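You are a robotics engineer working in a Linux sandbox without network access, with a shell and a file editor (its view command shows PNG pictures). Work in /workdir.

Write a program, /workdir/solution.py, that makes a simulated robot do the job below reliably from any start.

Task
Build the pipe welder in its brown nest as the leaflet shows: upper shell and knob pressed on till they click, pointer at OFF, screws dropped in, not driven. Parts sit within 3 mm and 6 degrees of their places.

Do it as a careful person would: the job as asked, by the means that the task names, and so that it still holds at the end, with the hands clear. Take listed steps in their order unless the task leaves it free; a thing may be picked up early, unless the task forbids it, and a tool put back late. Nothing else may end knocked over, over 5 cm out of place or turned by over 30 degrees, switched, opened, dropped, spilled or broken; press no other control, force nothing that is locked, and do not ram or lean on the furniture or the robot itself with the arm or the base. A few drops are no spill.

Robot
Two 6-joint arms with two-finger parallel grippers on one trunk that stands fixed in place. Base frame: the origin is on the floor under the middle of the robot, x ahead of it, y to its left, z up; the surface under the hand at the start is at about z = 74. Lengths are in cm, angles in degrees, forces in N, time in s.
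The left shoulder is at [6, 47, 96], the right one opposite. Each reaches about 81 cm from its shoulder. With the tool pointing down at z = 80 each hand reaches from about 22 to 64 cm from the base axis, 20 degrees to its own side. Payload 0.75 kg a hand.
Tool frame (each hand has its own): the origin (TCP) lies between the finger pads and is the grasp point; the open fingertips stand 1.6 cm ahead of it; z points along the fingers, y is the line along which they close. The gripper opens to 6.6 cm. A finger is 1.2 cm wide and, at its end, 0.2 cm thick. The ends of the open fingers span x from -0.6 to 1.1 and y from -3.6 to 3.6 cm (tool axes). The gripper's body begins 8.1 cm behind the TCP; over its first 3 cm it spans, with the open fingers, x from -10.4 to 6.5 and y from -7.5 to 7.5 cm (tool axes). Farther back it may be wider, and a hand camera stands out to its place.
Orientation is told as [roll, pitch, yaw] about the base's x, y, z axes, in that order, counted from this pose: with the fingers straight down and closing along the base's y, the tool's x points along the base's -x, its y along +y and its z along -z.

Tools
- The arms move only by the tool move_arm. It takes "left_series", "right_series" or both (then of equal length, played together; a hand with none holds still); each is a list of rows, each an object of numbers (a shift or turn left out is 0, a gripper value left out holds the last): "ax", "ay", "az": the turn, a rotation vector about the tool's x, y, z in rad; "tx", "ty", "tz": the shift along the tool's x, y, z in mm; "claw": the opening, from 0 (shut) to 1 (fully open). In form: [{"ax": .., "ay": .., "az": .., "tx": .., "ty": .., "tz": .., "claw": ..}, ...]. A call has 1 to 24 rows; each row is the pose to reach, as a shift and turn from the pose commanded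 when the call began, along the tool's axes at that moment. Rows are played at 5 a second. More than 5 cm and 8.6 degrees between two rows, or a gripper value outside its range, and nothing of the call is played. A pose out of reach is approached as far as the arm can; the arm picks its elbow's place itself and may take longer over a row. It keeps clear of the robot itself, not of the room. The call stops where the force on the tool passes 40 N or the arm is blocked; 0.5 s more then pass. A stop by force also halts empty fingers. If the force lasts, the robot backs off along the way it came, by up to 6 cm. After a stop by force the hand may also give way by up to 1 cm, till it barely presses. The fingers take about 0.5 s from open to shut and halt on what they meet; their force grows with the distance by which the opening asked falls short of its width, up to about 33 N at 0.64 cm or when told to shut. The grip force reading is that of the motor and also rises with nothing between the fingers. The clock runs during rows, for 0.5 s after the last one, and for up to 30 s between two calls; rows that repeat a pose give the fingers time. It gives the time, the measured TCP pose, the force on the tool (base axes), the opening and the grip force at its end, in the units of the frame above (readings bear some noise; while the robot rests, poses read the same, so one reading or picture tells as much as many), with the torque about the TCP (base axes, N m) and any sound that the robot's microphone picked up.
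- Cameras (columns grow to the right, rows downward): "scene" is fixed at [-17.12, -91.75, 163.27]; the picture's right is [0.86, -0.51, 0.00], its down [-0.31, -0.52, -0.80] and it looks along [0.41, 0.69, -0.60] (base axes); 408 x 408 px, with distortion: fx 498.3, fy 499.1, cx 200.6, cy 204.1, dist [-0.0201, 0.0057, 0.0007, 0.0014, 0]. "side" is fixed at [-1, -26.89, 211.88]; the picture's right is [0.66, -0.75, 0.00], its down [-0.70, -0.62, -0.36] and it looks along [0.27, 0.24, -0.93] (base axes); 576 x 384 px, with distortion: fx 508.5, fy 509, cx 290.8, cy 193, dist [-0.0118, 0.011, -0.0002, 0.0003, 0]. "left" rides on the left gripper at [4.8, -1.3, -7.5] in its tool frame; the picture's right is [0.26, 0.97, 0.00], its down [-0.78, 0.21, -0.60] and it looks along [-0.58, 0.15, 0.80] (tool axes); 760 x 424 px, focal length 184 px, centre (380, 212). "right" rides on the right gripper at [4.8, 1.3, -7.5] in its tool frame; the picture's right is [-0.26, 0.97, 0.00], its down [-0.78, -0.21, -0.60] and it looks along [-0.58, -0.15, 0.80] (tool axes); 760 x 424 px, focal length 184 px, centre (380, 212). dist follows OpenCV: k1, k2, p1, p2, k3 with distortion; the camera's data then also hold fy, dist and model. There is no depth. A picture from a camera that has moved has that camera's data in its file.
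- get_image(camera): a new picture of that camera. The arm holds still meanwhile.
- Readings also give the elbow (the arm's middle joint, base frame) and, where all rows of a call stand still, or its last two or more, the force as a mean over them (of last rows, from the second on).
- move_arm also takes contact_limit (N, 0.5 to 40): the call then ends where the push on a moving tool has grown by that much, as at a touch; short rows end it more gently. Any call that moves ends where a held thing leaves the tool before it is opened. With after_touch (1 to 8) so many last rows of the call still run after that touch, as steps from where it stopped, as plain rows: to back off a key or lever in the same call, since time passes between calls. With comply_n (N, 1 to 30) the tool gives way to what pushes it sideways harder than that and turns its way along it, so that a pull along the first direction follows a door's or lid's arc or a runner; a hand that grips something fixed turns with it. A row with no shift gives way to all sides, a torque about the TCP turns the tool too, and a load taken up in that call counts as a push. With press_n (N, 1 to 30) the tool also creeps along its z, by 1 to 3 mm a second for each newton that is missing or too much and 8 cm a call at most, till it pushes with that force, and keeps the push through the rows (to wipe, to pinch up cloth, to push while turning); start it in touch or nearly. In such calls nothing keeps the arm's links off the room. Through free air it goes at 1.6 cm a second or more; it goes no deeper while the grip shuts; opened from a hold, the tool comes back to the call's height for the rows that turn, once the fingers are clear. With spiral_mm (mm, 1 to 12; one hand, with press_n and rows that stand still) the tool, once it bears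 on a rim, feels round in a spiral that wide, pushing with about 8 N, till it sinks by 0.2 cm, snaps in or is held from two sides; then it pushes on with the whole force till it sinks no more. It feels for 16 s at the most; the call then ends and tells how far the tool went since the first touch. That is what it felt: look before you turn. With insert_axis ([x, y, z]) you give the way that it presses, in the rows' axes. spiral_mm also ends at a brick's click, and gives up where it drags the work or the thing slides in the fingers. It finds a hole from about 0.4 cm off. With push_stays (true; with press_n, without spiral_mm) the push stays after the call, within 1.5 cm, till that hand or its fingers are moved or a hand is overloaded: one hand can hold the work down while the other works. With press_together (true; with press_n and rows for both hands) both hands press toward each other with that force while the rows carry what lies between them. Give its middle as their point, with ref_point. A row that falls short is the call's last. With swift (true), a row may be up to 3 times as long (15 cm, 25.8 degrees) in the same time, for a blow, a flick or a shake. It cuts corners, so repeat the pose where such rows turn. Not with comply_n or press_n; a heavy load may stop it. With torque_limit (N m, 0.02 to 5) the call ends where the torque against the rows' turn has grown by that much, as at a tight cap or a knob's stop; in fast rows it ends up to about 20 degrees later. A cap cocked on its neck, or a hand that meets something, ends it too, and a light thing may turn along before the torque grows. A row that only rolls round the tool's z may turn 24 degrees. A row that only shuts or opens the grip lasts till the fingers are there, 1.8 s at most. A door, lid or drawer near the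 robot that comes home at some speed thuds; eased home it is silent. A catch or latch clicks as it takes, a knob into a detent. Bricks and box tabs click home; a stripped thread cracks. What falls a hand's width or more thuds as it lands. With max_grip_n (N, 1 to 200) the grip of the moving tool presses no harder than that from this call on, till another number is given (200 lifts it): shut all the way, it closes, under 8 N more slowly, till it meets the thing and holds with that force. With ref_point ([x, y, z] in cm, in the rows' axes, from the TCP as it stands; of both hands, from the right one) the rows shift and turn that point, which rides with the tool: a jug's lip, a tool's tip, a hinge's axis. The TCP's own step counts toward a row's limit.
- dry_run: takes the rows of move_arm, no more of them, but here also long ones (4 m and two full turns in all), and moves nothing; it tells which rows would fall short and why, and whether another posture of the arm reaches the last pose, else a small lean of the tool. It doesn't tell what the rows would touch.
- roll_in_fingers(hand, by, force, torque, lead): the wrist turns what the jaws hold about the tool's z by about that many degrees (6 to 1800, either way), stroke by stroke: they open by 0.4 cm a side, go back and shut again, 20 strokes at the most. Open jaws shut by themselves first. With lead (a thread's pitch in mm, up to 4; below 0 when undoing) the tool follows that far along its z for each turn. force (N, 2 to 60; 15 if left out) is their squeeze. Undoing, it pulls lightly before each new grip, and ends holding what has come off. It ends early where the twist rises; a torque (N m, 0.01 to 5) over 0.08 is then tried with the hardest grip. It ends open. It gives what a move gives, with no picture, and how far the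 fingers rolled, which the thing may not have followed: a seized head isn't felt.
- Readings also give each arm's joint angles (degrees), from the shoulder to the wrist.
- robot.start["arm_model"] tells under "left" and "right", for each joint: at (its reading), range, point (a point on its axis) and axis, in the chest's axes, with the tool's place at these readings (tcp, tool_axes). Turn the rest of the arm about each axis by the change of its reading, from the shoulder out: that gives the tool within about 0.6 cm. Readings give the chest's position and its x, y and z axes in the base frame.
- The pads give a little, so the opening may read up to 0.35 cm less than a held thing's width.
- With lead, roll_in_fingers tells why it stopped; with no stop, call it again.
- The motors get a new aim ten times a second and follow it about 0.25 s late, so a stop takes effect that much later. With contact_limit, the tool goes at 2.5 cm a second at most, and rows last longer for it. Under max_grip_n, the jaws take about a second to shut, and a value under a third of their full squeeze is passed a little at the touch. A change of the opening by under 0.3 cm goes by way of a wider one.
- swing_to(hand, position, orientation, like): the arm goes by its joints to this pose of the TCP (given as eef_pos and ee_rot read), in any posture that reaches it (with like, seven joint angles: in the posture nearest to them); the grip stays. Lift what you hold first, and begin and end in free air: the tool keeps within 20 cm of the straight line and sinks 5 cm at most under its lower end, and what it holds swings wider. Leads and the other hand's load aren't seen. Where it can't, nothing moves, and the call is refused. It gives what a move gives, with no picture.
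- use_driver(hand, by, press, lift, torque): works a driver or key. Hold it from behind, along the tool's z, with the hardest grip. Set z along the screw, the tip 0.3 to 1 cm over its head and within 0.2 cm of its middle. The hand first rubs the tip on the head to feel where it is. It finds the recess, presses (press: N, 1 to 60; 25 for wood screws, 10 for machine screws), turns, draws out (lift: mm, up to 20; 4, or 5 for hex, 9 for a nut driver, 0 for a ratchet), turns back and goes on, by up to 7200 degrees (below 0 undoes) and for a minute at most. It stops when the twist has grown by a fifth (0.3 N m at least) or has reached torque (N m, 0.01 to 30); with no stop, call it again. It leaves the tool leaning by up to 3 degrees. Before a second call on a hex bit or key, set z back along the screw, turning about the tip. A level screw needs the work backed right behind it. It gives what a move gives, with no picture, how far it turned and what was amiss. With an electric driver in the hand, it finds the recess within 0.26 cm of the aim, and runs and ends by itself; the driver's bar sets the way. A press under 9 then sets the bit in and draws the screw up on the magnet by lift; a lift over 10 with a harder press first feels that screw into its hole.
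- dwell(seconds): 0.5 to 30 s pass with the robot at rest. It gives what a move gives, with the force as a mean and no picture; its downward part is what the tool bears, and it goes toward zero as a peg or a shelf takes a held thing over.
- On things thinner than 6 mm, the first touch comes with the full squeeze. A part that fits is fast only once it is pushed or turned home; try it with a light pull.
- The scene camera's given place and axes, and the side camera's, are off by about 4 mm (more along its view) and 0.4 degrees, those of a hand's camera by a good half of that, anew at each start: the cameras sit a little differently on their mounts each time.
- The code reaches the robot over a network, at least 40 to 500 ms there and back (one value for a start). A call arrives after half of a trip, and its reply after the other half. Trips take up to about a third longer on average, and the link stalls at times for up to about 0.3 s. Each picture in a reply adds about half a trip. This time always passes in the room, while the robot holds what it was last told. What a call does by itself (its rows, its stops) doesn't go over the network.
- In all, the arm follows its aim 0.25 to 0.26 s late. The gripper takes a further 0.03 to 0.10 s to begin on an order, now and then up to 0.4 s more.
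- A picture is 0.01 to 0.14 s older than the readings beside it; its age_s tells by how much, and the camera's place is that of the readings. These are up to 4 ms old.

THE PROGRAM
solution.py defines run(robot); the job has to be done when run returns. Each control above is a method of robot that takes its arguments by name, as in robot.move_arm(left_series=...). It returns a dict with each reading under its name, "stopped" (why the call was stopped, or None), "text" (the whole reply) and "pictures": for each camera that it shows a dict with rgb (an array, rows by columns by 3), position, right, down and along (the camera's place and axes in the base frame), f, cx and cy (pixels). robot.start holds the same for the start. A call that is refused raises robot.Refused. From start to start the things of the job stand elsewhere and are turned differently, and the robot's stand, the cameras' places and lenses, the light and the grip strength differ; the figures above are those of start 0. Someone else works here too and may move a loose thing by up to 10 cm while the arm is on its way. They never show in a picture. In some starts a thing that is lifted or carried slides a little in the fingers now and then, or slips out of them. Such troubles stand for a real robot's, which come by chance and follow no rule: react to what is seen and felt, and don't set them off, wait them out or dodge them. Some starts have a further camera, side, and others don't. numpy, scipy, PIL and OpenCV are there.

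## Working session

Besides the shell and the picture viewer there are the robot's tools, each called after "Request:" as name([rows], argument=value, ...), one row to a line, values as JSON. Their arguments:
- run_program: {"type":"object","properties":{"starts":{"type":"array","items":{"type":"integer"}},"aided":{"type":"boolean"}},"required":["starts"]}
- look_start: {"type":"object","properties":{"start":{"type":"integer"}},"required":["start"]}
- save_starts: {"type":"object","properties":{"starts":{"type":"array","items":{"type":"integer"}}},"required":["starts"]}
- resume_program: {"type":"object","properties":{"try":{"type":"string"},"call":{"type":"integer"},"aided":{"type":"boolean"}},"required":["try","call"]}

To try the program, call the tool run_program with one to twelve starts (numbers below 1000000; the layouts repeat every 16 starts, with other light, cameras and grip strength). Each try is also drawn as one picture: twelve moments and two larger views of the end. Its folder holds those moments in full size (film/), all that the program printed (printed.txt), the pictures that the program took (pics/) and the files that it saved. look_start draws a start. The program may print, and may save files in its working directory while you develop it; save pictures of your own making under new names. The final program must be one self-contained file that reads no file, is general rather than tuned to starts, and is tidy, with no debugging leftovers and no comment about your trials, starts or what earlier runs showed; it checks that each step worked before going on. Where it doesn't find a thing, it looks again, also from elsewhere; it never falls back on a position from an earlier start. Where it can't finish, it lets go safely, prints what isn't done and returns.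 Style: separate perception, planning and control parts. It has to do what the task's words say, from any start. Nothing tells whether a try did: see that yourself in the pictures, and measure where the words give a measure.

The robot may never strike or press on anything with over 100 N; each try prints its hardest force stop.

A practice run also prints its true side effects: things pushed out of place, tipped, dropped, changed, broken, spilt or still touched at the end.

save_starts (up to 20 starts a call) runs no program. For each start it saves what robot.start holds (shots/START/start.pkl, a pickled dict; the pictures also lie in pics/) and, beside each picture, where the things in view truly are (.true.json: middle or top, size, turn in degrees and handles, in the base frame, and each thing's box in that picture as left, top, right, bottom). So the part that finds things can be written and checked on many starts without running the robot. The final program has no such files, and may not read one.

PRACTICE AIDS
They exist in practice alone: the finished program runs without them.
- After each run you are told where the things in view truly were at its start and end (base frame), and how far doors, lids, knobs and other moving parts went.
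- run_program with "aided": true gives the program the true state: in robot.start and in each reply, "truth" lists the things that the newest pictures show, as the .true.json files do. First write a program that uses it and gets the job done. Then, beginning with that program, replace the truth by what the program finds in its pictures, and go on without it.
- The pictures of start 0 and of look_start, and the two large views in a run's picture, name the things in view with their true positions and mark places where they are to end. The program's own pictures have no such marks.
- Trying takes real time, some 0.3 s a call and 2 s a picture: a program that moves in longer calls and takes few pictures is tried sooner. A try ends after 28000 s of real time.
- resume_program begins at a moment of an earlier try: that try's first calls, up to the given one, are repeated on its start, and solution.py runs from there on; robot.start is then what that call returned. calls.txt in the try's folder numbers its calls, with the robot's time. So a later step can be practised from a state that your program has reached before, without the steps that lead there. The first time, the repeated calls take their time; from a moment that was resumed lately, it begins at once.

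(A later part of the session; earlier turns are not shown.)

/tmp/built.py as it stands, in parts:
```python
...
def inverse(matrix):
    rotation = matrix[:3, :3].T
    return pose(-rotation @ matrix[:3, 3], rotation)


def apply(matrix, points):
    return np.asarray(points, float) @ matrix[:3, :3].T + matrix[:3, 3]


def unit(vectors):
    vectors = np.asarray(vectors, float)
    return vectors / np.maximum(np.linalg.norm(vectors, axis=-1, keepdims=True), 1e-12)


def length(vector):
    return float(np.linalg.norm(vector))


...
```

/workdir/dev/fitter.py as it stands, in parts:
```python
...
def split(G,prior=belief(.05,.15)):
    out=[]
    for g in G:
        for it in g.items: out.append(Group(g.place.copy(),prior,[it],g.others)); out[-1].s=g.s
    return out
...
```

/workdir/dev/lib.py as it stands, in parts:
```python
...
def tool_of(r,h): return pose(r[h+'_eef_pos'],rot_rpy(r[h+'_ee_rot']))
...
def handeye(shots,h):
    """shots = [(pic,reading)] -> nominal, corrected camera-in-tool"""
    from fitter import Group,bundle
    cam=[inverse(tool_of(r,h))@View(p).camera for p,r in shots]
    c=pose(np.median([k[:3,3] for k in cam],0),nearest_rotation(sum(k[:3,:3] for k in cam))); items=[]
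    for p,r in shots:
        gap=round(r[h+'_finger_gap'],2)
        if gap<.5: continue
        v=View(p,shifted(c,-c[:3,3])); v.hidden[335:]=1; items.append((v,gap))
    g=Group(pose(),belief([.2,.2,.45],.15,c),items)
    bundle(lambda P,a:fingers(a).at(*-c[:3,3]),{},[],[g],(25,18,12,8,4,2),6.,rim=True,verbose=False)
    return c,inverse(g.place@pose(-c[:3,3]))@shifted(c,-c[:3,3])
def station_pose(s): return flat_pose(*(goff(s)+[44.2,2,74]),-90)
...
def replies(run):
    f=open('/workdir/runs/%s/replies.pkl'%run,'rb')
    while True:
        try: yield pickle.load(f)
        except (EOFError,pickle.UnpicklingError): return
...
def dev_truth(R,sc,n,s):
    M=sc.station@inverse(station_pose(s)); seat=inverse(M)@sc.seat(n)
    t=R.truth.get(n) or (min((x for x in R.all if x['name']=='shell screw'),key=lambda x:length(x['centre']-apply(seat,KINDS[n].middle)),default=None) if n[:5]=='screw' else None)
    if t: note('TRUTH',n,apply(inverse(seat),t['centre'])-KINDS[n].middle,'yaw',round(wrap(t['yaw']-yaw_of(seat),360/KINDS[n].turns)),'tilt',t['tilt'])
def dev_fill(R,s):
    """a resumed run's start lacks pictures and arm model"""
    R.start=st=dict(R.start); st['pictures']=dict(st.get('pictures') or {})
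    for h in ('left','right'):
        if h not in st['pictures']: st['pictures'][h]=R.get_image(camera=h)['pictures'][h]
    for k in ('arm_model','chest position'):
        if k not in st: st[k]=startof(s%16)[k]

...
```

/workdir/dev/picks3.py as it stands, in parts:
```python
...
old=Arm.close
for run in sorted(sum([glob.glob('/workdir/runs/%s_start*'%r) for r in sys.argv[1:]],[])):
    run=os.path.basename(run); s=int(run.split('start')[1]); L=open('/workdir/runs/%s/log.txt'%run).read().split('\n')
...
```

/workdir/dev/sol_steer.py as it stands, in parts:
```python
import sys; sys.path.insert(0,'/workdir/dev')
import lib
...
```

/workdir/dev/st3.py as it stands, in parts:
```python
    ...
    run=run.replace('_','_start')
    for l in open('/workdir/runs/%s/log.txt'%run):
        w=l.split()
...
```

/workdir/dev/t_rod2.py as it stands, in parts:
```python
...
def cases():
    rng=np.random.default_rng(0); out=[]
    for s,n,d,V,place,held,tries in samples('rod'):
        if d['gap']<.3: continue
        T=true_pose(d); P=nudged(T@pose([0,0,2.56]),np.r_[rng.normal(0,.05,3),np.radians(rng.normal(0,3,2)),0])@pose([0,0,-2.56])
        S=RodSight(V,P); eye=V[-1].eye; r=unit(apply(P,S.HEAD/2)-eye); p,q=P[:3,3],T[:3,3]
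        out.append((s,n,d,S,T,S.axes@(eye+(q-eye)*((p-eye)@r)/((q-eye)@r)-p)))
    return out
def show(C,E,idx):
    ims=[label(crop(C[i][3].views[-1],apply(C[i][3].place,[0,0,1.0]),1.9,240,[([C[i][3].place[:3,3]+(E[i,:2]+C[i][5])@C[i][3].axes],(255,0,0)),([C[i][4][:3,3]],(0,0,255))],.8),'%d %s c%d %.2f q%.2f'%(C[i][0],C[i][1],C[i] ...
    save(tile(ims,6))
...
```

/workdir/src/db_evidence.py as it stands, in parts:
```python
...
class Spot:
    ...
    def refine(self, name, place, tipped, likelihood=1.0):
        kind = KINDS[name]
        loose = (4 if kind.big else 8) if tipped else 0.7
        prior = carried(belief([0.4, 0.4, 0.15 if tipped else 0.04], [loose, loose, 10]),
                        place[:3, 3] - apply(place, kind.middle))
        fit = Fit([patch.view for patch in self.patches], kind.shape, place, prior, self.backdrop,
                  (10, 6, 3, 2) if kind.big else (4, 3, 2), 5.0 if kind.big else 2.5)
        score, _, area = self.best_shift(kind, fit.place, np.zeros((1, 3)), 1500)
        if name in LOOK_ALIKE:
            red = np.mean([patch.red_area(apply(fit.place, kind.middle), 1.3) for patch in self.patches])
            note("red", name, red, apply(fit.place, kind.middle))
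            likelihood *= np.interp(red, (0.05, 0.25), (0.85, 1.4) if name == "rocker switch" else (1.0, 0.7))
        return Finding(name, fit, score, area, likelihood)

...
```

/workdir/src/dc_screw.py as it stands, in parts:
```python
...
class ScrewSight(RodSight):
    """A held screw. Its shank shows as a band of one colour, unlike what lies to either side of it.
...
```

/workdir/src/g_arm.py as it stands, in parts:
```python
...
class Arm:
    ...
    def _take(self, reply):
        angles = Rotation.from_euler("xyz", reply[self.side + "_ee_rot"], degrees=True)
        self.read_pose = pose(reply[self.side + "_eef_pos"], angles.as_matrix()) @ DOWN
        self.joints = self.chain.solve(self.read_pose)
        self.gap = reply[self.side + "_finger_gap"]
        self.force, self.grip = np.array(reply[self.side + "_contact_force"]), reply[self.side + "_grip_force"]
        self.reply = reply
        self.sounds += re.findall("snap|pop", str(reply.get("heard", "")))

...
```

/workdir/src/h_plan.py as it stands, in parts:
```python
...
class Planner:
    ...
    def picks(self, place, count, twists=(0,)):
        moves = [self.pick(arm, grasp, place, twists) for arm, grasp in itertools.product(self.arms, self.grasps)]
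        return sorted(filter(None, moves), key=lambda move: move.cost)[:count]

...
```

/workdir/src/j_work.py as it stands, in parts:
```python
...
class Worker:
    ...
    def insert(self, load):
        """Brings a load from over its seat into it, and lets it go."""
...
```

View /workdir/v/a.png

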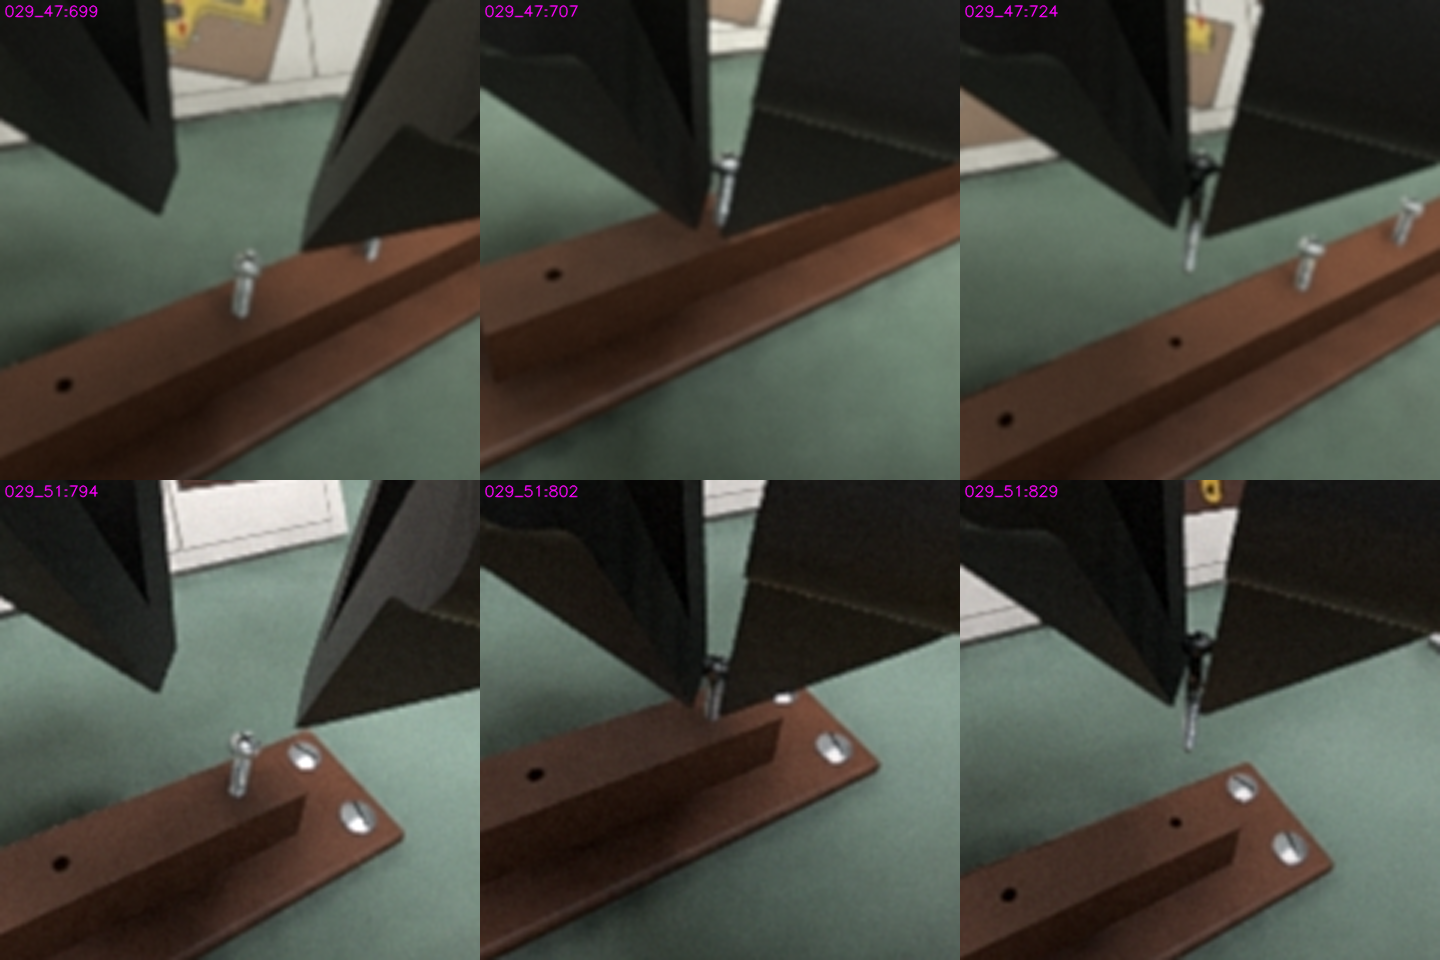

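```bash
cd /workdir; cat > dev/st4.py <<'E'
from lib import *
# per screw pick: what closing and lifting do
for run in sorted(glob.glob('/workdir/runs/%s_start*'%sys.argv[1])):
    run=os.path.basename(run); L=[l.split() for l in open('/workdir/runs/%s/log.txt'%run)]; picks={}
    for w in L:
        if len(w)>3 and w[2]=='PLAN' and w[3]=='screw': plan=w
        if len(w)>3 and w[2]=='near' and w[3]=='screw': near=int(w[1][1:])
        if len(w)>3 and w[2]=='grip' and w[3]=='screw': picks[int(w[1][1:])]=(plan,near)
    n=-1; O={}
    want={c+d for c,(p,nr) in picks.items() for d in (-2,-1,0,1,2,3)}
    for k,kw,o in replies(run):
        if o is None: continue
        n+=1
        if n in want: o=dict(o); o.pop('pictures',None); O[n]=o
    for c,(p,near) in picks.items():
        h=p[5]; T=tool_of(O[c],h); tip=apply(T,TIP)
        def sc(o):
            t=o.get('truth'); t=t['things'] if isinstance(t,dict) else t
            return min([x for x in t if x['name']=='shell screw'],key=lambda x:length(x['centre']-tip))
        y=unit(T[:3,1]*[1,1,0]); A=np.array([np.cross(y,UP)*np.sign(np.cross(y,UP)@T[:3,0]),y,UP])
        a,b,d=sc(O[c-1]),sc(O[c]),sc(O[c+1]); mv=lambda i,j:(10*A@(apply(tool_of(O[j],h),TIP)-apply(tool_of(O[i],h),TIP))).round(1)
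        print(run[-2:],p[4],'c%d'%c,'l%2s'%p[7],'drift',mv(near,c),'gap',O[c][h+'_finger_gap'],'grip',O[c][h+'_grip_force'],'tilt',a['tilt'],b['tilt'],'moved',(10*A@(np.array(b['centre'])-a['centre'])).round(0),'F',(A@O[c][h+'_contact_force']).round(0),'| rise',mv(c,c+1),'F',(A@O[c+1][h+'_contact_force']).round(0),'t',d['tilt'],O[c+1][h+'_finger_gap'],O[c+1][h+'_grip_force'])
E
cd dev; python st4.py 029 | sed 's/\[ */[/g; s/  */ /g; s/\. / /g; s/\.\]/]/g'
```

```text
44 2 c983 l24 drift [0.2 0.1 -1.2] gap 0.43 grip 15.1 tilt 0 0 moved [0 0 0] F [8 -0 3] | rise [3.2 0.9 31.8] F [-2 -0 -4] t 6 0.43 15.4
44 3 c1019 l16 drift [1.3 -0.2 -2.7] gap 0.49 grip 17.8 tilt 0 1 moved [0 0 0] F [9 -2 1] | rise [0.4 0.1 36 ] F [-4 -0 -4] t 3 0.49 17.8
44 4 c1055 l16 drift [1.5 0.3 -2.2] gap 0.49 grip 17.5 tilt 0 1 moved [0 0 0] F [8 -1 2] | rise [2.1 -0.3 32.4] F [-3 1 -4] t 5 0.47 17.4
44 5 c1277 l 8 drift [0.8 -0.1 -2 ] gap 0.49 grip 18.2 tilt 0 1 moved [0 0 0] F [3 -0 4] | rise [0.7 0.4 34.3] F [-2 -0 -4] t 0 0.47 17.8
45 1 c564 l 0 drift [2.2 -0.5 -3.5] gap 0.5 grip 12.1 tilt 0 1 moved [0 0 0] F [2 1 3] | rise [2.1 0 34.8] F [-1 1 -3] t 5 0.5 12.4
45 2 c722 l 8 drift [-0.1 -1.2 -0.4] gap 0.46 grip 10.2 tilt 0 1 moved [0 0 0] F [5 -1 4] | rise [0.4 -0.4 34.3] F [-1 0 -3] t 2 0.46 9.5
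45 3 c913 l 8 drift [1.7 0 -2.9] gap 0.43 grip 27.8 tilt 0 1 moved [0 0 0] F [10 -1 1] | rise [0.2 0.1 36.1] F [-1 0 -4] t 1 0.5 12.6
45 4 c1147 l16 drift [0.7 -1.1 -2.8] gap 0.46 grip 11.7 tilt 0 2 moved [0 0 0] F [6 -1 3] | rise [-1.1 0.3 37.9] F [-6 0 -4] t 0 0.45 11.5
46 1 c681 l24 drift [-1.8 -0.4 -0.3] gap 0.44 grip 14.1 tilt 0 1 moved [0 0 1] F [-4 0 1] | rise [1.1 -0.2 32.8] F [-4 -1 -3] t 3 0.44 14.4
46 2 c720 l24 drift [-2.2 0.2 0.3] gap 0.44 grip 14.2 tilt 0 4 moved [-1 -1 1] F [-1 2 1] | rise [0.5 -0.2 33.1] F [-1 1 -5] t 4 0.44 14.5
46 3 c761 l16 drift [0.8 -1.3 -2.6] gap 0.41 grip 10.9 tilt 0 5 moved [0 0 1] F [7 -0 2] | rise [1.2 0.3 33.1] F [-1 0 -3] t 2 0.37 10.8
46 4 c824 l 8 drift [1.8 -0.1 -2.2] gap 0.41 grip 32.1 tilt 0 3 moved [0 0 0] F [2 0 6] | rise [0.2 0.4 34 ] F [-0 1 -4] t 2 0.44 14.7
46 5 c1213 l 0 drift [0.7 0 -1.8] gap 0.48 grip 14.4 tilt 0 1 moved [0 0 0] F [8 -2 4] | rise [0.2 0.2 35.8] F [-1 0 -4] t 1 0.48 15.6
47 1 c675 l24 drift [-0.8 0 -0.6] gap 0.5 grip 14.8 tilt 0 1 moved [0 0 0] F [6 -0 2] | rise [0.6 -1.1 35.1] F [-7 -0 -3] t 1 0.5 14.6
47 2 c705 l24 drift [-0.1 0 -0.2] gap 0.47 grip 15.6 tilt 0 8 moved [2 1 2] F [7 -1 3] | rise [8 0.5 4 ] F [-30 6 -12] t 0 0.45 16.3
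47 2 c722 l24 drift [-0.8 -0 0.1] gap 0.45 grip 15.2 tilt 0 1 moved [0 0 0] F [12 -2 2] | rise [-0.3 -0.3 32.4] F [-3 1 -4] t 1 0.45 14.9
47 3 c777 l32 drift [0.3 -0.4 -1.2] gap 0.45 grip 14.6 tilt 0 1 moved [0 0 0] F [11 -2 3] | rise [2.9 -1.3 32.9] F [-8 1 -4] t 3 0.45 13.9
47 4 c891 l32 drift [-1.3 0.1 0 ] gap 0.45 grip 15.2 tilt 0 3 moved [0 0 1] F [7 1 4] | rise [1.4 0.4 34.8] F [-11 -1 -3] t 2 0.45 15.0
47 5 c1057 l24 drift [-2.5 0.4 -1.1] gap 0.45 grip 15.1 tilt 0 3 moved [0 0 0] F [-2 -0 3] | rise [-0.7 0.3 36.3] F [-2 -1 -4] t 3 0.42 14.0
48 1 c611 l24 drift [-0.9 -0.7 -1.4] gap 0.48 grip 16.6 tilt 0 5 moved [-0 -1 1] F [5 1 2] | rise [0.5 -0.3 32.8] F [-2 -0 -4] t 4 0.48 16.4
48 2 c680 l24 drift [1.4 -0.1 -3.8] gap 0.32 grip 30.8 tilt 0 2 moved [-1 -1 3] F [1 0 1] | rise [0.6 -0.5 33.4] F [-7 -0 -4] t 0 0.36 7.9
48 3 c725 l32 drift [-1.2 -0.5 0.5] gap 0.44 grip 13.6 tilt 0 1 moved [0 0 1] F [7 0 2] | rise [0.9 -0.5 35.5] F [-10 0 -3] t 0 0.44 13.2
48 4 c802 l32 drift [-2.2 0.3 0.4] gap 0.4 grip 16.1 tilt 0 0 moved [0 0 0] F [9 0 2] | rise [1.3 0.7 33.4] F [-4 -1 -4] t 1 0.42 14.2
48 5 c842 l24 drift [0.2 0.3 -1.4] gap 0.44 grip 13.6 tilt 0 1 moved [0 0 0] F [11 2 2] | rise [-0.2 0 34.5] F [-1 -1 -4] t 2 0.44 13.6
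49 1 c663 l24 drift [-0.2 -0.6 -0.1] gap 0.44 grip 15.7 tilt 0 1 moved [0 0 0] F [4 -0 3] | rise [-1.2 0.5 37.8] F [-8 0 -4] t 2 0.44 16.0
49 2 c689 l24 drift [-1.7 -0.1 0.4] gap 0.44 grip 14.0 tilt 0 0 moved [0 0 0] F [9 -1 0] | rise [-0.3 0.5 35.3] F [-1 0 -3] t 1 0.44 14.0
49 3 c721 l16 drift [0.1 0.6 -0.2] gap 0.44 grip 16.6 tilt 0 1 moved [0 0 2] F [-0 0 2] | rise [-1.1 0.9 37.9] F [-4 -0 -4] t 0 0.44 17.1
49 4 c767 l 8 drift [1 -0 -2.3] gap 0.44 grip 13.9 tilt 0 0 moved [0 0 0] F [1 1 3] | rise [-1.1 -0 35.4] F [-3 -0 -4] t 1 0.44 16.0
49 5 c810 l 8 drift [1.1 0.8 -2.5] gap 0.44 grip 16.9 tilt 0 3 moved [0 0 0] F [6 1 2] | rise [1.1 0.7 33 ] F [-1 0 -4] t 3 0.44 16.5
50 1 c619 l24 drift [-1.1 -0.7 0.4] gap 0.44 grip 11.4 tilt 0 4 moved [0 0 0] F [7 0 1] | rise [0.6 -0.2 34.1] F [-1 -0 -5] t 2 0.44 11.4
50 2 c648 l24 drift [-1.8 -0.1 0.6] gap 0.44 grip 10.4 tilt 0 1 moved [0 0 1] F [4 -1 1] | rise [0.1 -0.7 33.4] F [-2 -1 -4] t 1 0.48 11.3
50 3 c677 l16 drift [1.5 0.5 -4.9] gap 0.41 grip 32.8 tilt 0 1 moved [0 0 0] F [3 0 2] | rise [0.8 1.6 35.2] F [-4 0 -4] t 0 0.44 11.6
50 4 c710 l 8 drift [2.1 0.3 -2.8] gap 0.37 grip 8.4 tilt 0 6 moved [0 0 0] F [12 1 3] | rise [-0.7 0.6 37 ] F [-3 0 -4] t 0 0.37 8.3
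50 5 c771 l 8 drift [-0.8 0.1 -1.6] gap 0.48 grip 11.9 tilt 0 2 moved [0 0 0] F [2 -0 3] | rise [-1.7 0.7 37.8] F [-8 -2 -3] t 3 0.44 11.4
51 1 c606 l 0 drift [1.4 -0.4 -2.3] gap 0.47 grip 17.8 tilt 0 2 moved [0 0 0] F [5 1 2] | rise [-0.4 -0.6 36.2] F [-2 0 -3] t 2 0.47 17.7
51 2 c645 l 8 drift [0.8 -0.3 -0.9] gap 0.46 grip 17.3 tilt 0 3 moved [0 0 0] F [3 -0 2] | rise [0.6 -0.2 34.4] F [-2 -0 -3] t 5 0.44 16.7
51 3 c677 l 8 drift [0.1 -0.7 -2.6] gap 0.46 grip 18.1 tilt 0 1 moved [0 0 1] F [-3 1 0] | rise [-2.7 1.6 37.5] F [-6 0 2] t 0 0.21 0.0
51 4 c773 l16 drift [-0.9 -0.7 -1.2] gap 0.42 grip 33.3 tilt 0 2 moved [0 0 0] F [-3 0 3] | rise [-2.4 0.6 38.4] F [-3 0 -3] t 0 0.46 18.0
51 5 c800 l24 drift [0.5 0.3 -2 ] gap 0.46 grip 17.2 tilt 0 1 moved [0 0 0] F [5 1 2] | rise [6.3 -0.2 5.6] F [-27 1 -13] t 8 0.44 16.9
51 5 c827 l24 drift [1.4 -0 -5.8] gap 0.44 grip 14.4 tilt 0 4 moved [0 0 0] F [-2 -0 2] | rise [0.7 -0.4 34.4] F [-7 -1 -3] t 2 0.44 14.0
52 2 c1055 l24 drift [-1.8 0.9 0.1] gap 0.45 grip 14.2 tilt 0 5 moved [0 0 1] F [0 0 2] | rise [0.5 1.2 31.6] F [-10 -2 -5] t 0 0.45 14.8
52 3 c1157 l32 drift [-1.7 1.7 1.5] gap 0.45 grip 14.5 tilt 0 2 moved [0 0 2] F [5 1 2] | rise [-1.6 1.1 37.7] F [-11 -3 -4] t 0 0.45 14.2
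53 3 c692 l24 drift [-0.8 0.3 1 ] gap 0.43 grip 11.0 tilt 0 3 moved [0 0 0] F [2 0 3] | rise [1.8 0.7 39.2] F [-7 -0 -4] t 1 0.43 11.2
53 3 c750 l 8 drift [1.6 0.8 0.2] gap 0.43 grip 11.7 tilt 5 5 moved [1 1 0] F [3 -7 5] | rise [0.6 -1.3 34.7] F [-1 1 -3] t 3 0.43 11.5
54 1 c577 l24 drift [-1.6 -0.7 0.2] gap 0.43 grip 13.0 tilt 0 1 moved [0 0 1] F [2 -1 1] | rise [1 -0.2 33.5] F [-2 0 -4] t 3 0.45 13.3
54 2 c829 l24 drift [-0.9 -0.5 0.2] gap 0.43 grip 14.7 tilt 0 1 moved [0 0 0] F [11 0 2] | rise [0.8 0.2 33.4] F [-1 -0 -4] t 3 0.43 14.8
54 3 c900 l16 drift [1.6 0.5 -4.3] gap 0.43 grip 11.0 tilt 0 0 moved [0 0 0] F [10 -1 2] | rise [1.5 -0.2 33.2] F [-2 0 -3] t 1 0.43 15.2
54 4 c958 l 8 drift [0.3 0.5 -1.5] gap 0.43 grip 11.6 tilt 0 0 moved [0 0 0] F [5 0 1] | rise [-0.6 0 37.5] F [-1 -1 -4] t 0 0.45 13.1
54 5 c1082 l 8 drift [0.4 0.3 -0.4] gap 0.43 grip 11.1 tilt 0 1 moved [0 0 0] F [-0 -0 3] | rise [1.8 0.4 33.4] F [-5 0 -4] t 3 0.45 12.9
55 1 c573 l24 drift [0.1 -1.2 -0.5] gap 0.5 grip 10.7 tilt 0 3 moved [0 0 0] F [7 2 2] | rise [0.5 0.3 35.3] F [-6 -0 -4] t 3 0.5 11.1
55 2 c602 l24 drift [-1.4 -0.3 -0.2] gap 0.42 grip 24.7 tilt 0 0 moved [0 0 0] F [4 -0 3] | rise [-0.3 0.7 37.4] F [-7 2 -3] t 2 0.45 10.3
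55 3 c642 l32 drift [1 -0.3 -3.2] gap 0.48 grip 9.7 tilt 0 1 moved [0 0 0] F [4 -1 3] | rise [4.3 -1.1 29.5] F [-3 0 -5] t 5 0.45 9.3
55 4 c690 l32 drift [1.5 0.3 -3 ] gap 0.45 grip 24.8 tilt 0 2 moved [0 0 0] F [6 0 2] | rise [0.7 0.6 35.1] F [-10 -1 -3] t 0 0.45 10.1
55 5 c898 l24 drift [-2 0.5 0.5] gap 0.48 grip 10.7 tilt 0 2 moved [0 0 1] F [2 0 2] | rise [-0.5 0.9 35.5] F [-2 -1 -3] t 2 0.5 10.7
```

```bash
cd /workdir; cat /tmp/red.txt; cat > /tmp/sc.py <<'E'
import sys; sys.path.insert(0,'/workdir/dev')
from lib import *
for a in sys.argv[1:]:
    run=a.replace('_','_start'); n=-1; seen={}; s=int(a.split('_')[1]); S=inverse(station_pose(s))
    for k,kw,o in replies(run):
        if o is None: continue
        n+=1
        t=o.get('truth'); t=t['things'] if isinstance(t,dict) else t or []
        for x in t:
            if x['name']=='shell screw' and x['tilt']>60: seen.setdefault(tuple(apply(S,x['centre']).round(0)),[]).append((n,x['tilt'],round(x['centre'][2]-74,1)))
    print(a,[(tuple(map(float,k)),v[0],v[-1][0]) for k,v in seen.items() if len(v)>8])
E
python /tmp/sc.py 029_51 029_44 029_45 029_46 029_47 029_48 029_52 029_53 029_54 029_55 026_39 026_37 026_32; cat src/da_station.py | head -5; sed -n 1,50p src/d_scene.py
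```

```text
029_start49 {'rocker': '0.12-0.16', 'mains ': '0.00-0.00', 'pointe': '0.00-0.00', 'lamp k': '0.00-0.00'} [0.1, 0.1, 0.1, 0.0]
029_start54 {'mains ': '0.00-0.00', 'lamp k': '0.00-0.00', 'pointe': '0.00-0.00', 'rocker': '0.48-0.55'} [0.0, 0.1, 0.1, 0.1]
029_start50 {'mains ': '0.00-0.00', 'pointe': '0.00-0.00', 'lamp k': '0.00-0.00', 'rocker': '0.24-0.38'} [0.1, 0.1, 0.1, 0.1]
029_start44 {'lamp k': '0.00-0.00', 'pointe': '0.00-0.00', 'rocker': '0.76-0.83', 'mains ': '0.00-0.00'} [0.0, 0.1, 0.1, 0.1]
029_start51 {'mains ': '0.00-0.00', 'rocker': '0.07-0.09', 'pointe': '0.00-0.00', 'lamp k': '0.00-0.00'} [0.1, 0.1, 0.1, 0.0]
029_start45 {'pointe': '0.00-0.00', 'mains ': '0.00-0.00', 'rocker': '0.37-0.55', 'lamp k': '0.00-0.00'} [0.1, 0.1, 0.0, 0.0]
029_start52 {'lamp k': '0.00-0.00', 'pointe': '0.00-0.00', 'mains ': '0.00-0.00', 'rocker': '1.58-1.70'} [0.0, 0.1, 0.0, 0.1]
029_start46 {'pointe': '0.00-0.00', 'lamp k': '0.00-0.00', 'mains ': '0.00-0.00', 'rocker': '0.21-0.24'} [0.1, 0.1, 0.1, 0.1]
029_51 []
029_44 [((4.0, -8.0, 1.0), (1171, 61, 0.7), 1296)]
029_45 [((4.0, 1.0, 5.0), (871, 86, 5.0), 1316), ((2.0, -4.0, 7.0), (1077, 73, 7.3), 1126), ((2.0, -4.0, 8.0), (1078, 80, 8.3), 1120), ((3.0, -4.0, 5.0), (1132, 87, 5.0), 1328)]
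029_46 [((10.0, -6.0, 1.0), (1112, 86, 1.2), 1378), ((22.0, -1.0, 0.0), (1299, 86, 0.2), 1378)]
029_47 [((11.0, -4.0, 1.0), (955, 86, 1.2), 1155), ((12.0, -4.0, 1.0), (1132, 86, 1.2), 1155)]
029_48 [((-3.0, -4.0, 1.0), (700, 86, 1.2), 1000), ((14.0, -3.0, 1.0), (977, 86, 1.2), 1000)]
029_52 [((-2.0, -2.0, 1.0), (1147, 86, 1.2), 1299), ((3.0, -12.0, 0.0), (1206, 86, 0.2), 1299)]
029_53 [((2.0, -4.0, 7.0), (889, 67, 7.3), 912), ((2.0, -3.0, 5.0), (917, 86, 5.0), 946)]
029_54 [((3.0, 4.0, 5.0), (808, 72, 5.4), 1101)]
029_55 [((10.0, -4.0, 1.0), (798, 86, 1.2), 1063), ((14.0, -2.0, 1.0), (972, 86, 1.2), 1063)]
026_39 []
026_37 []
026_32 [((3.0, -9.0, 0.0), (881, 86, 0.2), 1300), ((9.0, -4.0, 1.0), (1127, 86, 1.2), 1269)]


def find_station(pictures):
    """The station's pose, roughly, from the brown plates in some pictures, and how well they match (0 to 1)."""
    cell, corner = 0.5, np.array([-10.0, -100.0])


class Relief:
    """The height and the colour of everything on the bench, on a grid in the station's frame."""

    CELL = 0.1
    CORNER = np.array([-62.0, -32.0])
    SIZE = (1240, 760)

    def __init__(self, station, solids):
        self.station, self.to_station = station, inverse(station)
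        solid = join(solids).moved(self.to_station)
        self.tops, self.colours = np.r_[0, solid.faces[..., 2].max(1).clip(0)], np.r_[[(0, 0, 0)], solid.colours]
        self.faces = np.zeros(self.SIZE[::-1], np.uint16)
        cells = np.rint((solid.faces[..., :2] - self.CORNER) / self.CELL * 8).astype(np.int32)
        for face in np.argsort(self.tops[1:]):
            cv2.fillConvexPoly(self.faces, cells[face], int(face + 1), cv2.LINE_8, 3)
        self.heights = self.tops.astype(np.float32)[self.faces]
        self._grown = {}

    def picture(self, view):
        """The colours that a view should show (black where they aren't known), and where it shows side walls."""
        lens = np.array([[view.focal[0], 0, view.centre[0]], [0, view.focal[1], view.centre[1]], [0, 0, 1]])
        seen, levels = np.zeros(view.hidden.shape, np.uint16), np.zeros(view.hidden.shape, np.float32)
        for level in np.arange(0, min(self.tops.max(), 6.0), 0.2):
            plane = np.c_[self.station[:3, :2] * self.CELL, apply(self.station, np.r_[self.CORNER, level]) - view.eye]
            faces = cv2.warpPerspective(self.faces, lens @ view.camera[:3, :3].T @ plane, tuple(map(int, view.size)),
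                                        flags=cv2.INTER_NEAREST)
            hit = (self.tops > level - 0.05)[faces]
            seen[hit], levels[hit] = faces[hit], level
        seen[view.rays(view.pixels())[..., 2] > -0.2] = 0
        return self.colours.astype(np.float32)[seen], self.tops[seen] > levels + 0.18

    def height(self, points, margin):
        """The greatest height within a margin round each point, and the points' own heights."""
        if margin not in self._grown:
            size = 2 * int(round(margin / self.CELL)) + 1
            disc = cv2.getStructuringElement(cv2.MORPH_ELLIPSE if margin < 1 else cv2.MORPH_RECT, (size, size))
            self._grown[margin] = cv2.dilate(self.heights, disc)
        local = apply(self.to_station, points)
        cells = np.clip(np.rint((local[:, :2] - self.CORNER) / self.CELL).astype(int), 0, np.array(self.SIZE) - 1)
        return self._grown[margin][cells[:, 1], cells[:, 0]], local[:, 2]

    def room(self, points, margin):
        """How far some points could sink before one of them met something."""
        below, own = self.height(points, margin)
        return float((own - below).min())


def settle(kind, place, ground, bias=(0, 0, 0)):
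```

```bash
cd /workdir; sed -i 's/np.interp(red, (0.05, 0.25)/np.interp(red, (0.01, 0.06)/; /note("red", name/d' src/db_evidence.py; for f in runs/029_start*/log.txt; do awk -v f=${f:14:2} '/standing screw/{s=$5" "$7" q "$9" sup "$11" "$12" "$13" "$14" "$15" "$16" "$17" "$18} /TRUTH screw/{t=$6" "$7" "$8" t"$12} /STEP screw.*True/{print f,s,"|",t}' $f; done; grep -h "standing screw" runs/029_start*/log.txt | awk '{print $9,$11,$(NF-1)}' | sort -n | tr '\n' ';'; grep -h " hole " runs/029_start*/log.txt | wc -l
```

```text
44 2 0.6 q 0.06 sup 0.38 [-0.2 -0.1 -0.3|0.1 -0.2 0.0] True #172 | [-0.02 0.01 -0.05] t0
44 3 0.6 q 0.14 sup 0.34 [-0.0 -0.1 0.0|0.1 0.0 -0.0] True #179 | [0.01 0.04 -0.07] t0
44 5 0.8 q 0.32 sup 0.44 [-0.0 0.1 0.0|-0.0 -0.0 0.0] True #214 | [-0.01 -0.04 -0.06] t0
45 1 0.8 q 0.24 sup 0.44 [-0.1 -0.1 -0.0|0.1 -0.1 -0.0] True #144 | [0.05 -0.01 -0.06] t0
45 3 0.5 q -0.24 sup 0.36 [0.2 0.1 -0.1|-0.1 0.2 -0.0] True #234 | [1.19 0.48 0.74] t87
46 1 0.9 q 0.08 sup 0.55 [-0.1 -0.3 0.2|0.3 -0.0 0.0] True #137 | [0.05 -0.00 -0.06] t0
46 2 0.6 q -0.02 sup 0.43 [-0.1 0.1 -0.1|-0.0 -0.1 0.0] True #144 | [-0.03 -0.05 -0.05] t1
46 3 0.5 q 0.23 sup 0.31 [0.1 0.0 0.1|-0.0 0.1 -0.0] True #157 | [-0.02 0.10 -0.06] t4
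47 1 0.4 q 0.17 sup 0.26 [-0.1 -0.1 0.0|0.1 -0.1 0.0] True #136 | [-0.03 -0.08 -0.04] t0
47 2 0.5 q 0.07 sup 0.32 [0.5 0.2 0.2|-0.2 0.5 -0.0] True #148 | [0.01 0.19 -0.05] t0
47 3 0.6 q 0.24 sup 0.35 [0.3 0.0 0.5|0.0 0.4 0.0] True #170 | [-0.02 0.03 -0.06] t4
48 1 0.4 q 0.07 sup 0.28 [0.1 -0.2 0.2|0.2 0.2 -0.0] True #138 | [0.04 0.10 -0.05] t0
48 3 0.5 q 0.14 sup 0.32 [-0.1 -0.3 -0.0|0.3 -0.0 0.0] True #159 | [0.08 0.07 -0.07] t5
48 4 0.8 q 0.06 sup 0.50 [0.0 0.1 0.1|-0.1 0.1 0.0] True #166 | [-0.05 -0.01 -0.06] t0
49 1 0.9 q 0.19 sup 0.53 [-0.1 -0.0 -0.1|-0.0 -0.0 -0.0] True #141 | [0.00 -0.06 -0.05] t0
49 2 0.8 q 0.09 sup 0.52 [0.1 0.1 -0.0|-0.1 0.1 -0.0] True #146 | [0.01 0.01 -0.06] t0
49 3 0.7 q 0.06 sup 0.46 [-0.0 -0.1 0.0|0.1 -0.0 -0.0] True #155 | [0.09 -0.02 -0.06] t0
49 4 0.6 q 0.07 sup 0.39 [-0.1 0.0 -0.0|-0.0 -0.1 0.0] True #164 | [-0.05 -0.02 -0.06] t0
49 5 0.7 q 0.17 sup 0.42 [-0.1 -0.0 -0.0|0.1 -0.1 0.0] True #169 | [-0.05 0.01 -0.05] t5
50 1 0.9 q 0.14 sup 0.53 [-0.2 -0.2 0.0|0.2 -0.1 0.0] True #120 | [-0.05 0.03 -0.05] t0
50 2 0.6 q 0.07 sup 0.40 [-0.4 -0.1 -0.1|0.1 -0.4 0.0] True #125 | [0.00 -0.01 -0.06] t0
50 3 0.6 q 0.07 sup 0.39 [-0.4 -0.3 -0.2|0.3 -0.4 0.0] True #131 | [0.11 -0.02 -0.06] t5
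50 4 0.6 q 0.06 sup 0.39 [0.2 0.4 0.2|-0.4 0.2 0.0] True #144 | [-0.12 -0.01 -0.06] t0
50 5 0.8 q 0.06 sup 0.50 [-0.0 -0.1 -0.0|0.1 -0.0 0.0] True #152 | [-0.00 -0.05 -0.06] t0
51 1 0.9 q 0.36 sup 0.48 [-0.0 -0.3 0.0|0.3 -0.0 -0.0] True #132 | [0.03 -0.05 -0.06] t0
51 2 0.5 q -0.06 sup 0.37 [0.1 0.2 -0.1|-0.2 0.1 -0.0] True #138 | [0.00 -0.03 -0.06] t3
51 4 1.0 q 0.35 sup 0.53 [-0.2 -0.1 -0.1|0.1 -0.2 -0.0] True #146 | [0.01 -0.07 -0.06] t1
51 5 0.8 q 0.28 sup 0.45 [-0.1 -0.1 -0.0|0.0 -0.1 0.0] True #154 | [-0.11 -0.03 -0.02] t0
54 1 0.5 q -0.21 sup 0.35 [-0.1 -0.1 -0.1|0.1 -0.1 0.0] True #167 | [-0.25 -0.99 0.78] t86
54 2 0.6 q 0.08 sup 0.38 [-0.1 0.1 -0.3|-0.1 -0.1 0.0] True #180 | [-0.06 -0.06 -0.04] t1
54 3 0.8 q 0.12 sup 0.49 [-0.1 0.2 -0.1|-0.2 -0.1 0.0] True #191 | [-0.10 -0.01 -0.06] t0
54 4 0.7 q 0.18 sup 0.39 [-0.0 -0.2 -0.1|0.2 -0.0 0.0] True #221 | [0.10 -0.00 -0.06] t0
54 5 0.6 q 0.22 sup 0.33 [-0.1 0.0 -0.0|-0.1 -0.1 0.0] True #226 | [0.03 -0.12 -0.06] t0
55 1 0.7 q 0.18 sup 0.41 [-0.0 -0.0 0.0|-0.0 0.0 -0.0] True #116 | [0.06 -0.07 -0.04] t0
55 2 0.9 q 0.15 sup 0.53 [0.3 0.3 -0.1|-0.3 0.3 0.0] True #124 | [-0.05 0.02 -0.04] t0
55 3 0.7 q 0.12 sup 0.41 [0.1 -0.2 0.2|0.2 0.1 -0.0] True #133 | [0.09 0.05 -0.06] t0
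-0.91 0.24 False;-0.89 0.20 False;-0.88 0.04 False;-0.87 0.07 False;-0.81 0.21 False;-0.80 0.09 False;-0.79 0.25 False;-0.77 0.22 False;-0.72 0.06 False;-0.69 0.21 False;-0.66 0.31 True;-0.60 0.09 False;-0.58 0.20 False;-0.56 0.14 False;-0.56 0.25 False;-0.51 0.26 False;-0.43 0.08 False;-0.36 0.30 True;-0.33 0.07 False;-0.28 0.37 True;-0.25 0.28 True;-0.25 0.30 True;-0.24 0.31 True;-0.24 0.36 True;-0.21 0.35 True;-0.17 0.38 True;-0.17 0.44 True;-0.16 0.30 True;-0.16 0.38 True;-0.12 0.59 True;-0.11 0.42 True;-0.10 0.36 True;-0.09 0.43 True;-0.06 0.37 True;-0.02 0.43 True;-0.01 0.38 True;-0.00 0.40 True;0.00 0.41 True;0.01 0.50 True;0.04 0.46 True;0.04 0.47 True;0.05 0.48 True;0.06 0.38 True;0.06 0.39 True;0.06 0.39 True;0.06 0.46 True;0.06 0.46 True;0.06 0.50 True;0.06 0.50 True;0.07 0.28 True;0.07 0.32 True;0.07 0.37 True;0.07 0.39 True;0.07 0.39 True;0.07 0.40 True;0.08 0.38 True;0.08 0.44 True;0.08 0.46 True;0.08 0.55 True;0.09 0.40 True;0.09 0.50 True;0.09 0.52 True;0.10 0.41 True;0.10 0.46 True;0.11 0.30 True;0.11 0.46 True;0.11 0.54 True;0.11 0.58 True;0.12 0.38 True;0.12 0.41 True;0.12 0.49 True;0.13 0.45 True;0.14 0.32 True;0.14 0.32 True;0.14 0.34 True;0.14 0.51 True;0.14 0.53 True;0.15 0.46 True;0.15 0.53 True;0.16 0.33 True;0.16 0.61 True;0.17 0.26 True;0.17 0.30 True;0.17 0.42 True;0.17 0.53 True;0.18 0.27 True;0.18 0.39 True;0.18 0.41 True;0.19 0.53 True;0.20 0.31 True;0.22 0.33 True;0.23 0.31 True;0.24 0.35 True;0.24 0.44 True;0.25 0.39 True;0.26 0.35 True;0.27 0.33 True;0.27 0.40 True;0.28 0.34 True;0.28 0.45 True;0.28 0.46 True;0.30 0.43 True;0.31 0.43 True;0.32 0.44 True;0.35 0.53 True;0.36 0.48 True;0.38 0.37 True;0.39 0.41 True;0.44 0.41 True;0.54 0.39 True;85
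```

```bash
cd /workdir/dev; cat t_rod.py; cat t_rod2.py; ls /tmp/screw_029*
```

```text
from lib import *
def mk(d): v=View.__new__(View); v.__dict__=d; return v
def samples(kind):
    for f in sorted(glob.glob('/tmp/screw_*.pkl')):
        for x in pickle.load(open(f,'rb')):
            if x[0]==kind and x[3]['tilt']<40: yield (x[1],x[2][-1],x[3],[mk(v) for v in x[4]])+tuple(x[5:])
def true_pose(d):
    u=d['u']; ax=np.cross(UP,u); R=spin(unit(ax)*np.arccos(u[2])) if length(ax)>1e-6 else np.eye(3)
    return pose(d['centre']-1.36*u+.05*UP,R)
if __name__=='__main__':
    rows=[]; ims=[]; rng=np.random.default_rng(0)
    for s,n,d,V,place,held,tries in samples('rod'):
        T=true_pose(d); P=nudged(T@pose([0,0,2.56]),np.r_[rng.normal(0,.05,3),np.radians(rng.normal(0,3,2)),0])@pose([0,0,-2.56])
        S=ScrewSight(V,P); eye=V[-1].eye
        def off(p,q): # offset of true point q from believed p, in the picture's plane
            r=unit(apply(P,S.HEAD/2)-eye); return S.axes@(eye+(q-eye)*((p-eye)@r)/((q-eye)@r)-p)
        eh=S.head-off(apply(P,S.HEAD),apply(T,S.HEAD)); ee=S.end-off(P[:3,3],T[:3,3])
        rows.append([s,d['lean'],eh[1],S.head_noise,ee[0],ee[1],S.end_noise,tries])
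        if abs(ee[1])>.17 or abs(eh[1])>.17 and S.head_noise<.1: ims.append(label(crop(V[-1],apply(P,[0,0,1.2]),1.9,240,[([apply(P,S.HEAD)+S.head@S.axes,P[:3,3]+S.end@S.axes],(255,0,0)),([apply(T,S.HEAD),T[:3,3]],(0,0,255))],.8),'%d %s c%d %.2f %.2f'%(s,n,d['call'],eh[1],ee[1])))
    A=np.array(rows); print(len(A),'bad',len(ims))
    for s in sorted(set(A[:,0])):
        B=A[A[:,0]==s]; print(int(s),len(B),'head %.2f±%.2f  across %.2f±%.2f  end %.2f±%.2f'%(B[:,2].mean(),B[:,2].std(),B[:,4].mean(),B[:,4].std(),B[:,5].mean(),B[:,5].std()))
    print('end pct',np.percentile(A[:,5],[2,10,50,90,98]),'head pct',np.percentile(A[:,2],[2,10,50,90,98]))
    if ims: save(tile(ims[:24],6))
from t_rod import *
OPP=np.array([[.25,.25,.25],[.7,-.7,0],[.45,.45,-.9]])
def find_end(S,sunk=0.0,noise=14.,side_off=.25,lum=.25,pr=.3):
    OPP[0]=lum
    span=(S.HEAD[2]-sunk)*S.slant
    rises,sides=np.arange(max(span-.6,.3),-1.0,-S.STEP),np.arange(-.7,.71,S.STEP)
    middles=np.stack(np.broadcast_arrays(sides[:,None]*(1-rises/max(span,.7)),rises),-1)
    left,*inner,right=(S._colours(sunk*UP,middles+[x,0])@OPP.T for x in (-side_off,-.06,0,.06,side_off))
    inner=np.mean(inner,0); between=right-left
    share=np.clip(np.sum((inner-left)*between,-1)/(np.sum(between**2,-1)+1),0.1,0.9)
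    ground=left+share[...,None]*between
    part=(rises>.15)&(rises<.8)
    steel=np.median(inner[:,:,part],(0,2))[:,None]
    contrast=steel-ground; c2=np.sum(contrast**2,-1); n2=noise**2+.15*np.sum(between**2,-1)
    votes=(np.clip(np.sum((inner-ground)*contrast,-1)/(c2+1),0,1)-.5)*c2/(c2+n2)*2
    votes=votes.mean(0)
    sums=np.cumsum(votes,1)*S.STEP
    scores=sums-pr*rises**2-.2*sides[:,None]**2
    k=np.unravel_index(scores.argmax(),scores.shape)
    side,end=k
    return middles[k],float(votes[side,max(end-12,0):end+1].mean()-votes[side,end:end+12].mean())
def cases():
    rng=np.random.default_rng(0); out=[]
    for s,n,d,V,place,held,tries in samples('rod'):
        if d['gap']<.3: continue
        T=true_pose(d); P=nudged(T@pose([0,0,2.56]),np.r_[rng.normal(0,.05,3),np.radians(rng.normal(0,3,2)),0])@pose([0,0,-2.56])
        S=RodSight(V,P); eye=V[-1].eye; r=unit(apply(P,S.HEAD/2)-eye); p,q=P[:3,3],T[:3,3]
        out.append((s,n,d,S,T,S.axes@(eye+(q-eye)*((p-eye)@r)/((q-eye)@r)-p)))
    return out
def show(C,E,idx):
    ims=[label(crop(C[i][3].views[-1],apply(C[i][3].place,[0,0,1.0]),1.9,240,[([C[i][3].place[:3,3]+(E[i,:2]+C[i][5])@C[i][3].axes],(255,0,0)),([C[i][4][:3,3]],(0,0,255))],.8),'%d %s c%d %.2f q%.2f'%(C[i][0],C[i][1],C[i][2]['call'],E[i,1],E[i,2])) for i in idx]
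    save(tile(ims,6))
if __name__=='__main__':
    C=cases()
    def ev(f):
        E=np.array([np.r_[e-c[5],q] for c in C for e,q in [f(c[3])]]); m=np.median(E[:,1])
        return E,'med %.3f mad %.3f  >.12: %d  >.2: %d  across>.25: %d'%(m,np.median(abs(E[:,1]-m))*1.48,(abs(E[:,1]-m)>.12).sum(),(abs(E[:,1]-m)>.2).sum(),(abs(E[:,0])>.25).sum())
    print(len(C),'old',ev(lambda S:ScrewSight._find_end(S,0))[1])
    for kw in ({},{'noise':8},{'noise':22},{'lum':.12},{'lum':.45},{'side_off':.3},{'pr':.6}): print(kw,ev(lambda S:find_end(S,**kw))[1])
    E,_=ev(find_end); show(C,E,np.argsort(-abs(E[:,1]-np.median(E[:,1])))[:24])
/tmp/screw_029_start44.pkl
/tmp/screw_029_start45.pkl
/tmp/screw_029_start46.pkl
/tmp/screw_029_start47.pkl
/tmp/screw_029_start48.pkl
/tmp/screw_029_start49.pkl
/tmp/screw_029_start50.pkl
/tmp/screw_029_start51.pkl
/tmp/screw_029_start52.pkl
/tmp/screw_029_start53.pkl
/tmp/screw_029_start54.pkl
/tmp/screw_029_start55.pkl
```

```bash
cd /workdir/dev; cat > t_rod4.py <<'E'
from t_rod2 import *
C=cases()
def ev(C,f):
    E=np.array([np.r_[e-c[5],q] for c in C for e,q in [f(c[3])]]); m=np.median(E[:,1])
    return E,'n %d med %.3f mad %.3f  >.12: %d  >.2: %d  across med %.3f mad %.3f >.15: %d >.25: %d'%(len(E),m,np.median(abs(E[:,1]-m))*1.48,(abs(E[:,1]-m)>.12).sum(),(abs(E[:,1]-m)>.2).sum(),np.median(E[:,0]),np.median(abs(E[:,0]))*1.48,(abs(E[:,0])>.15).sum(),(abs(E[:,0])>.25).sum())
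def cur(S): Z=ScrewSight(S.views,S.place); return Z.end,Z.clarity
if __name__=='__main__':
  for lo,hi in ((0,5),(5,13),(13,20),(20,28),(28,36),(36,60)):
    D=[c for c in C if lo<=c[2]['lean']<hi and c[2]['tilt']<15]
    if D: print(lo,hi,ev(D,cur)[1])
  D=[c for c in C if 13<=c[2]['lean']<36 and c[2]['tilt']<15]; E,_=ev(D,cur); show(D,E,np.argsort(-np.hypot(E[:,0],E[:,1]-np.median(E[:,1])))[:24])
E
python t_rod4.py
```

```text
0 5 n 40 med -0.035 mad 0.079  >.12: 11  >.2: 7  across med 0.008 mad 0.110 >.15: 10 >.25: 6
5 13 n 99 med -0.025 mad 0.068  >.12: 19  >.2: 6  across med -0.057 mad 0.159 >.15: 33 >.25: 14
13 20 n 59 med -0.001 mad 0.064  >.12: 7  >.2: 3  across med -0.037 mad 0.119 >.15: 13 >.25: 3
20 28 n 116 med 0.005 mad 0.066  >.12: 13  >.2: 9  across med -0.057 mad 0.118 >.15: 21 >.25: 6
28 36 n 62 med 0.029 mad 0.038  >.12: 1  >.2: 0  across med -0.019 mad 0.107 >.15: 11 >.25: 4
36 60 n 27 med 0.012 mad 0.026  >.12: 0  >.2: 0  across med -0.011 mad 0.071 >.15: 0 >.25: 0
```

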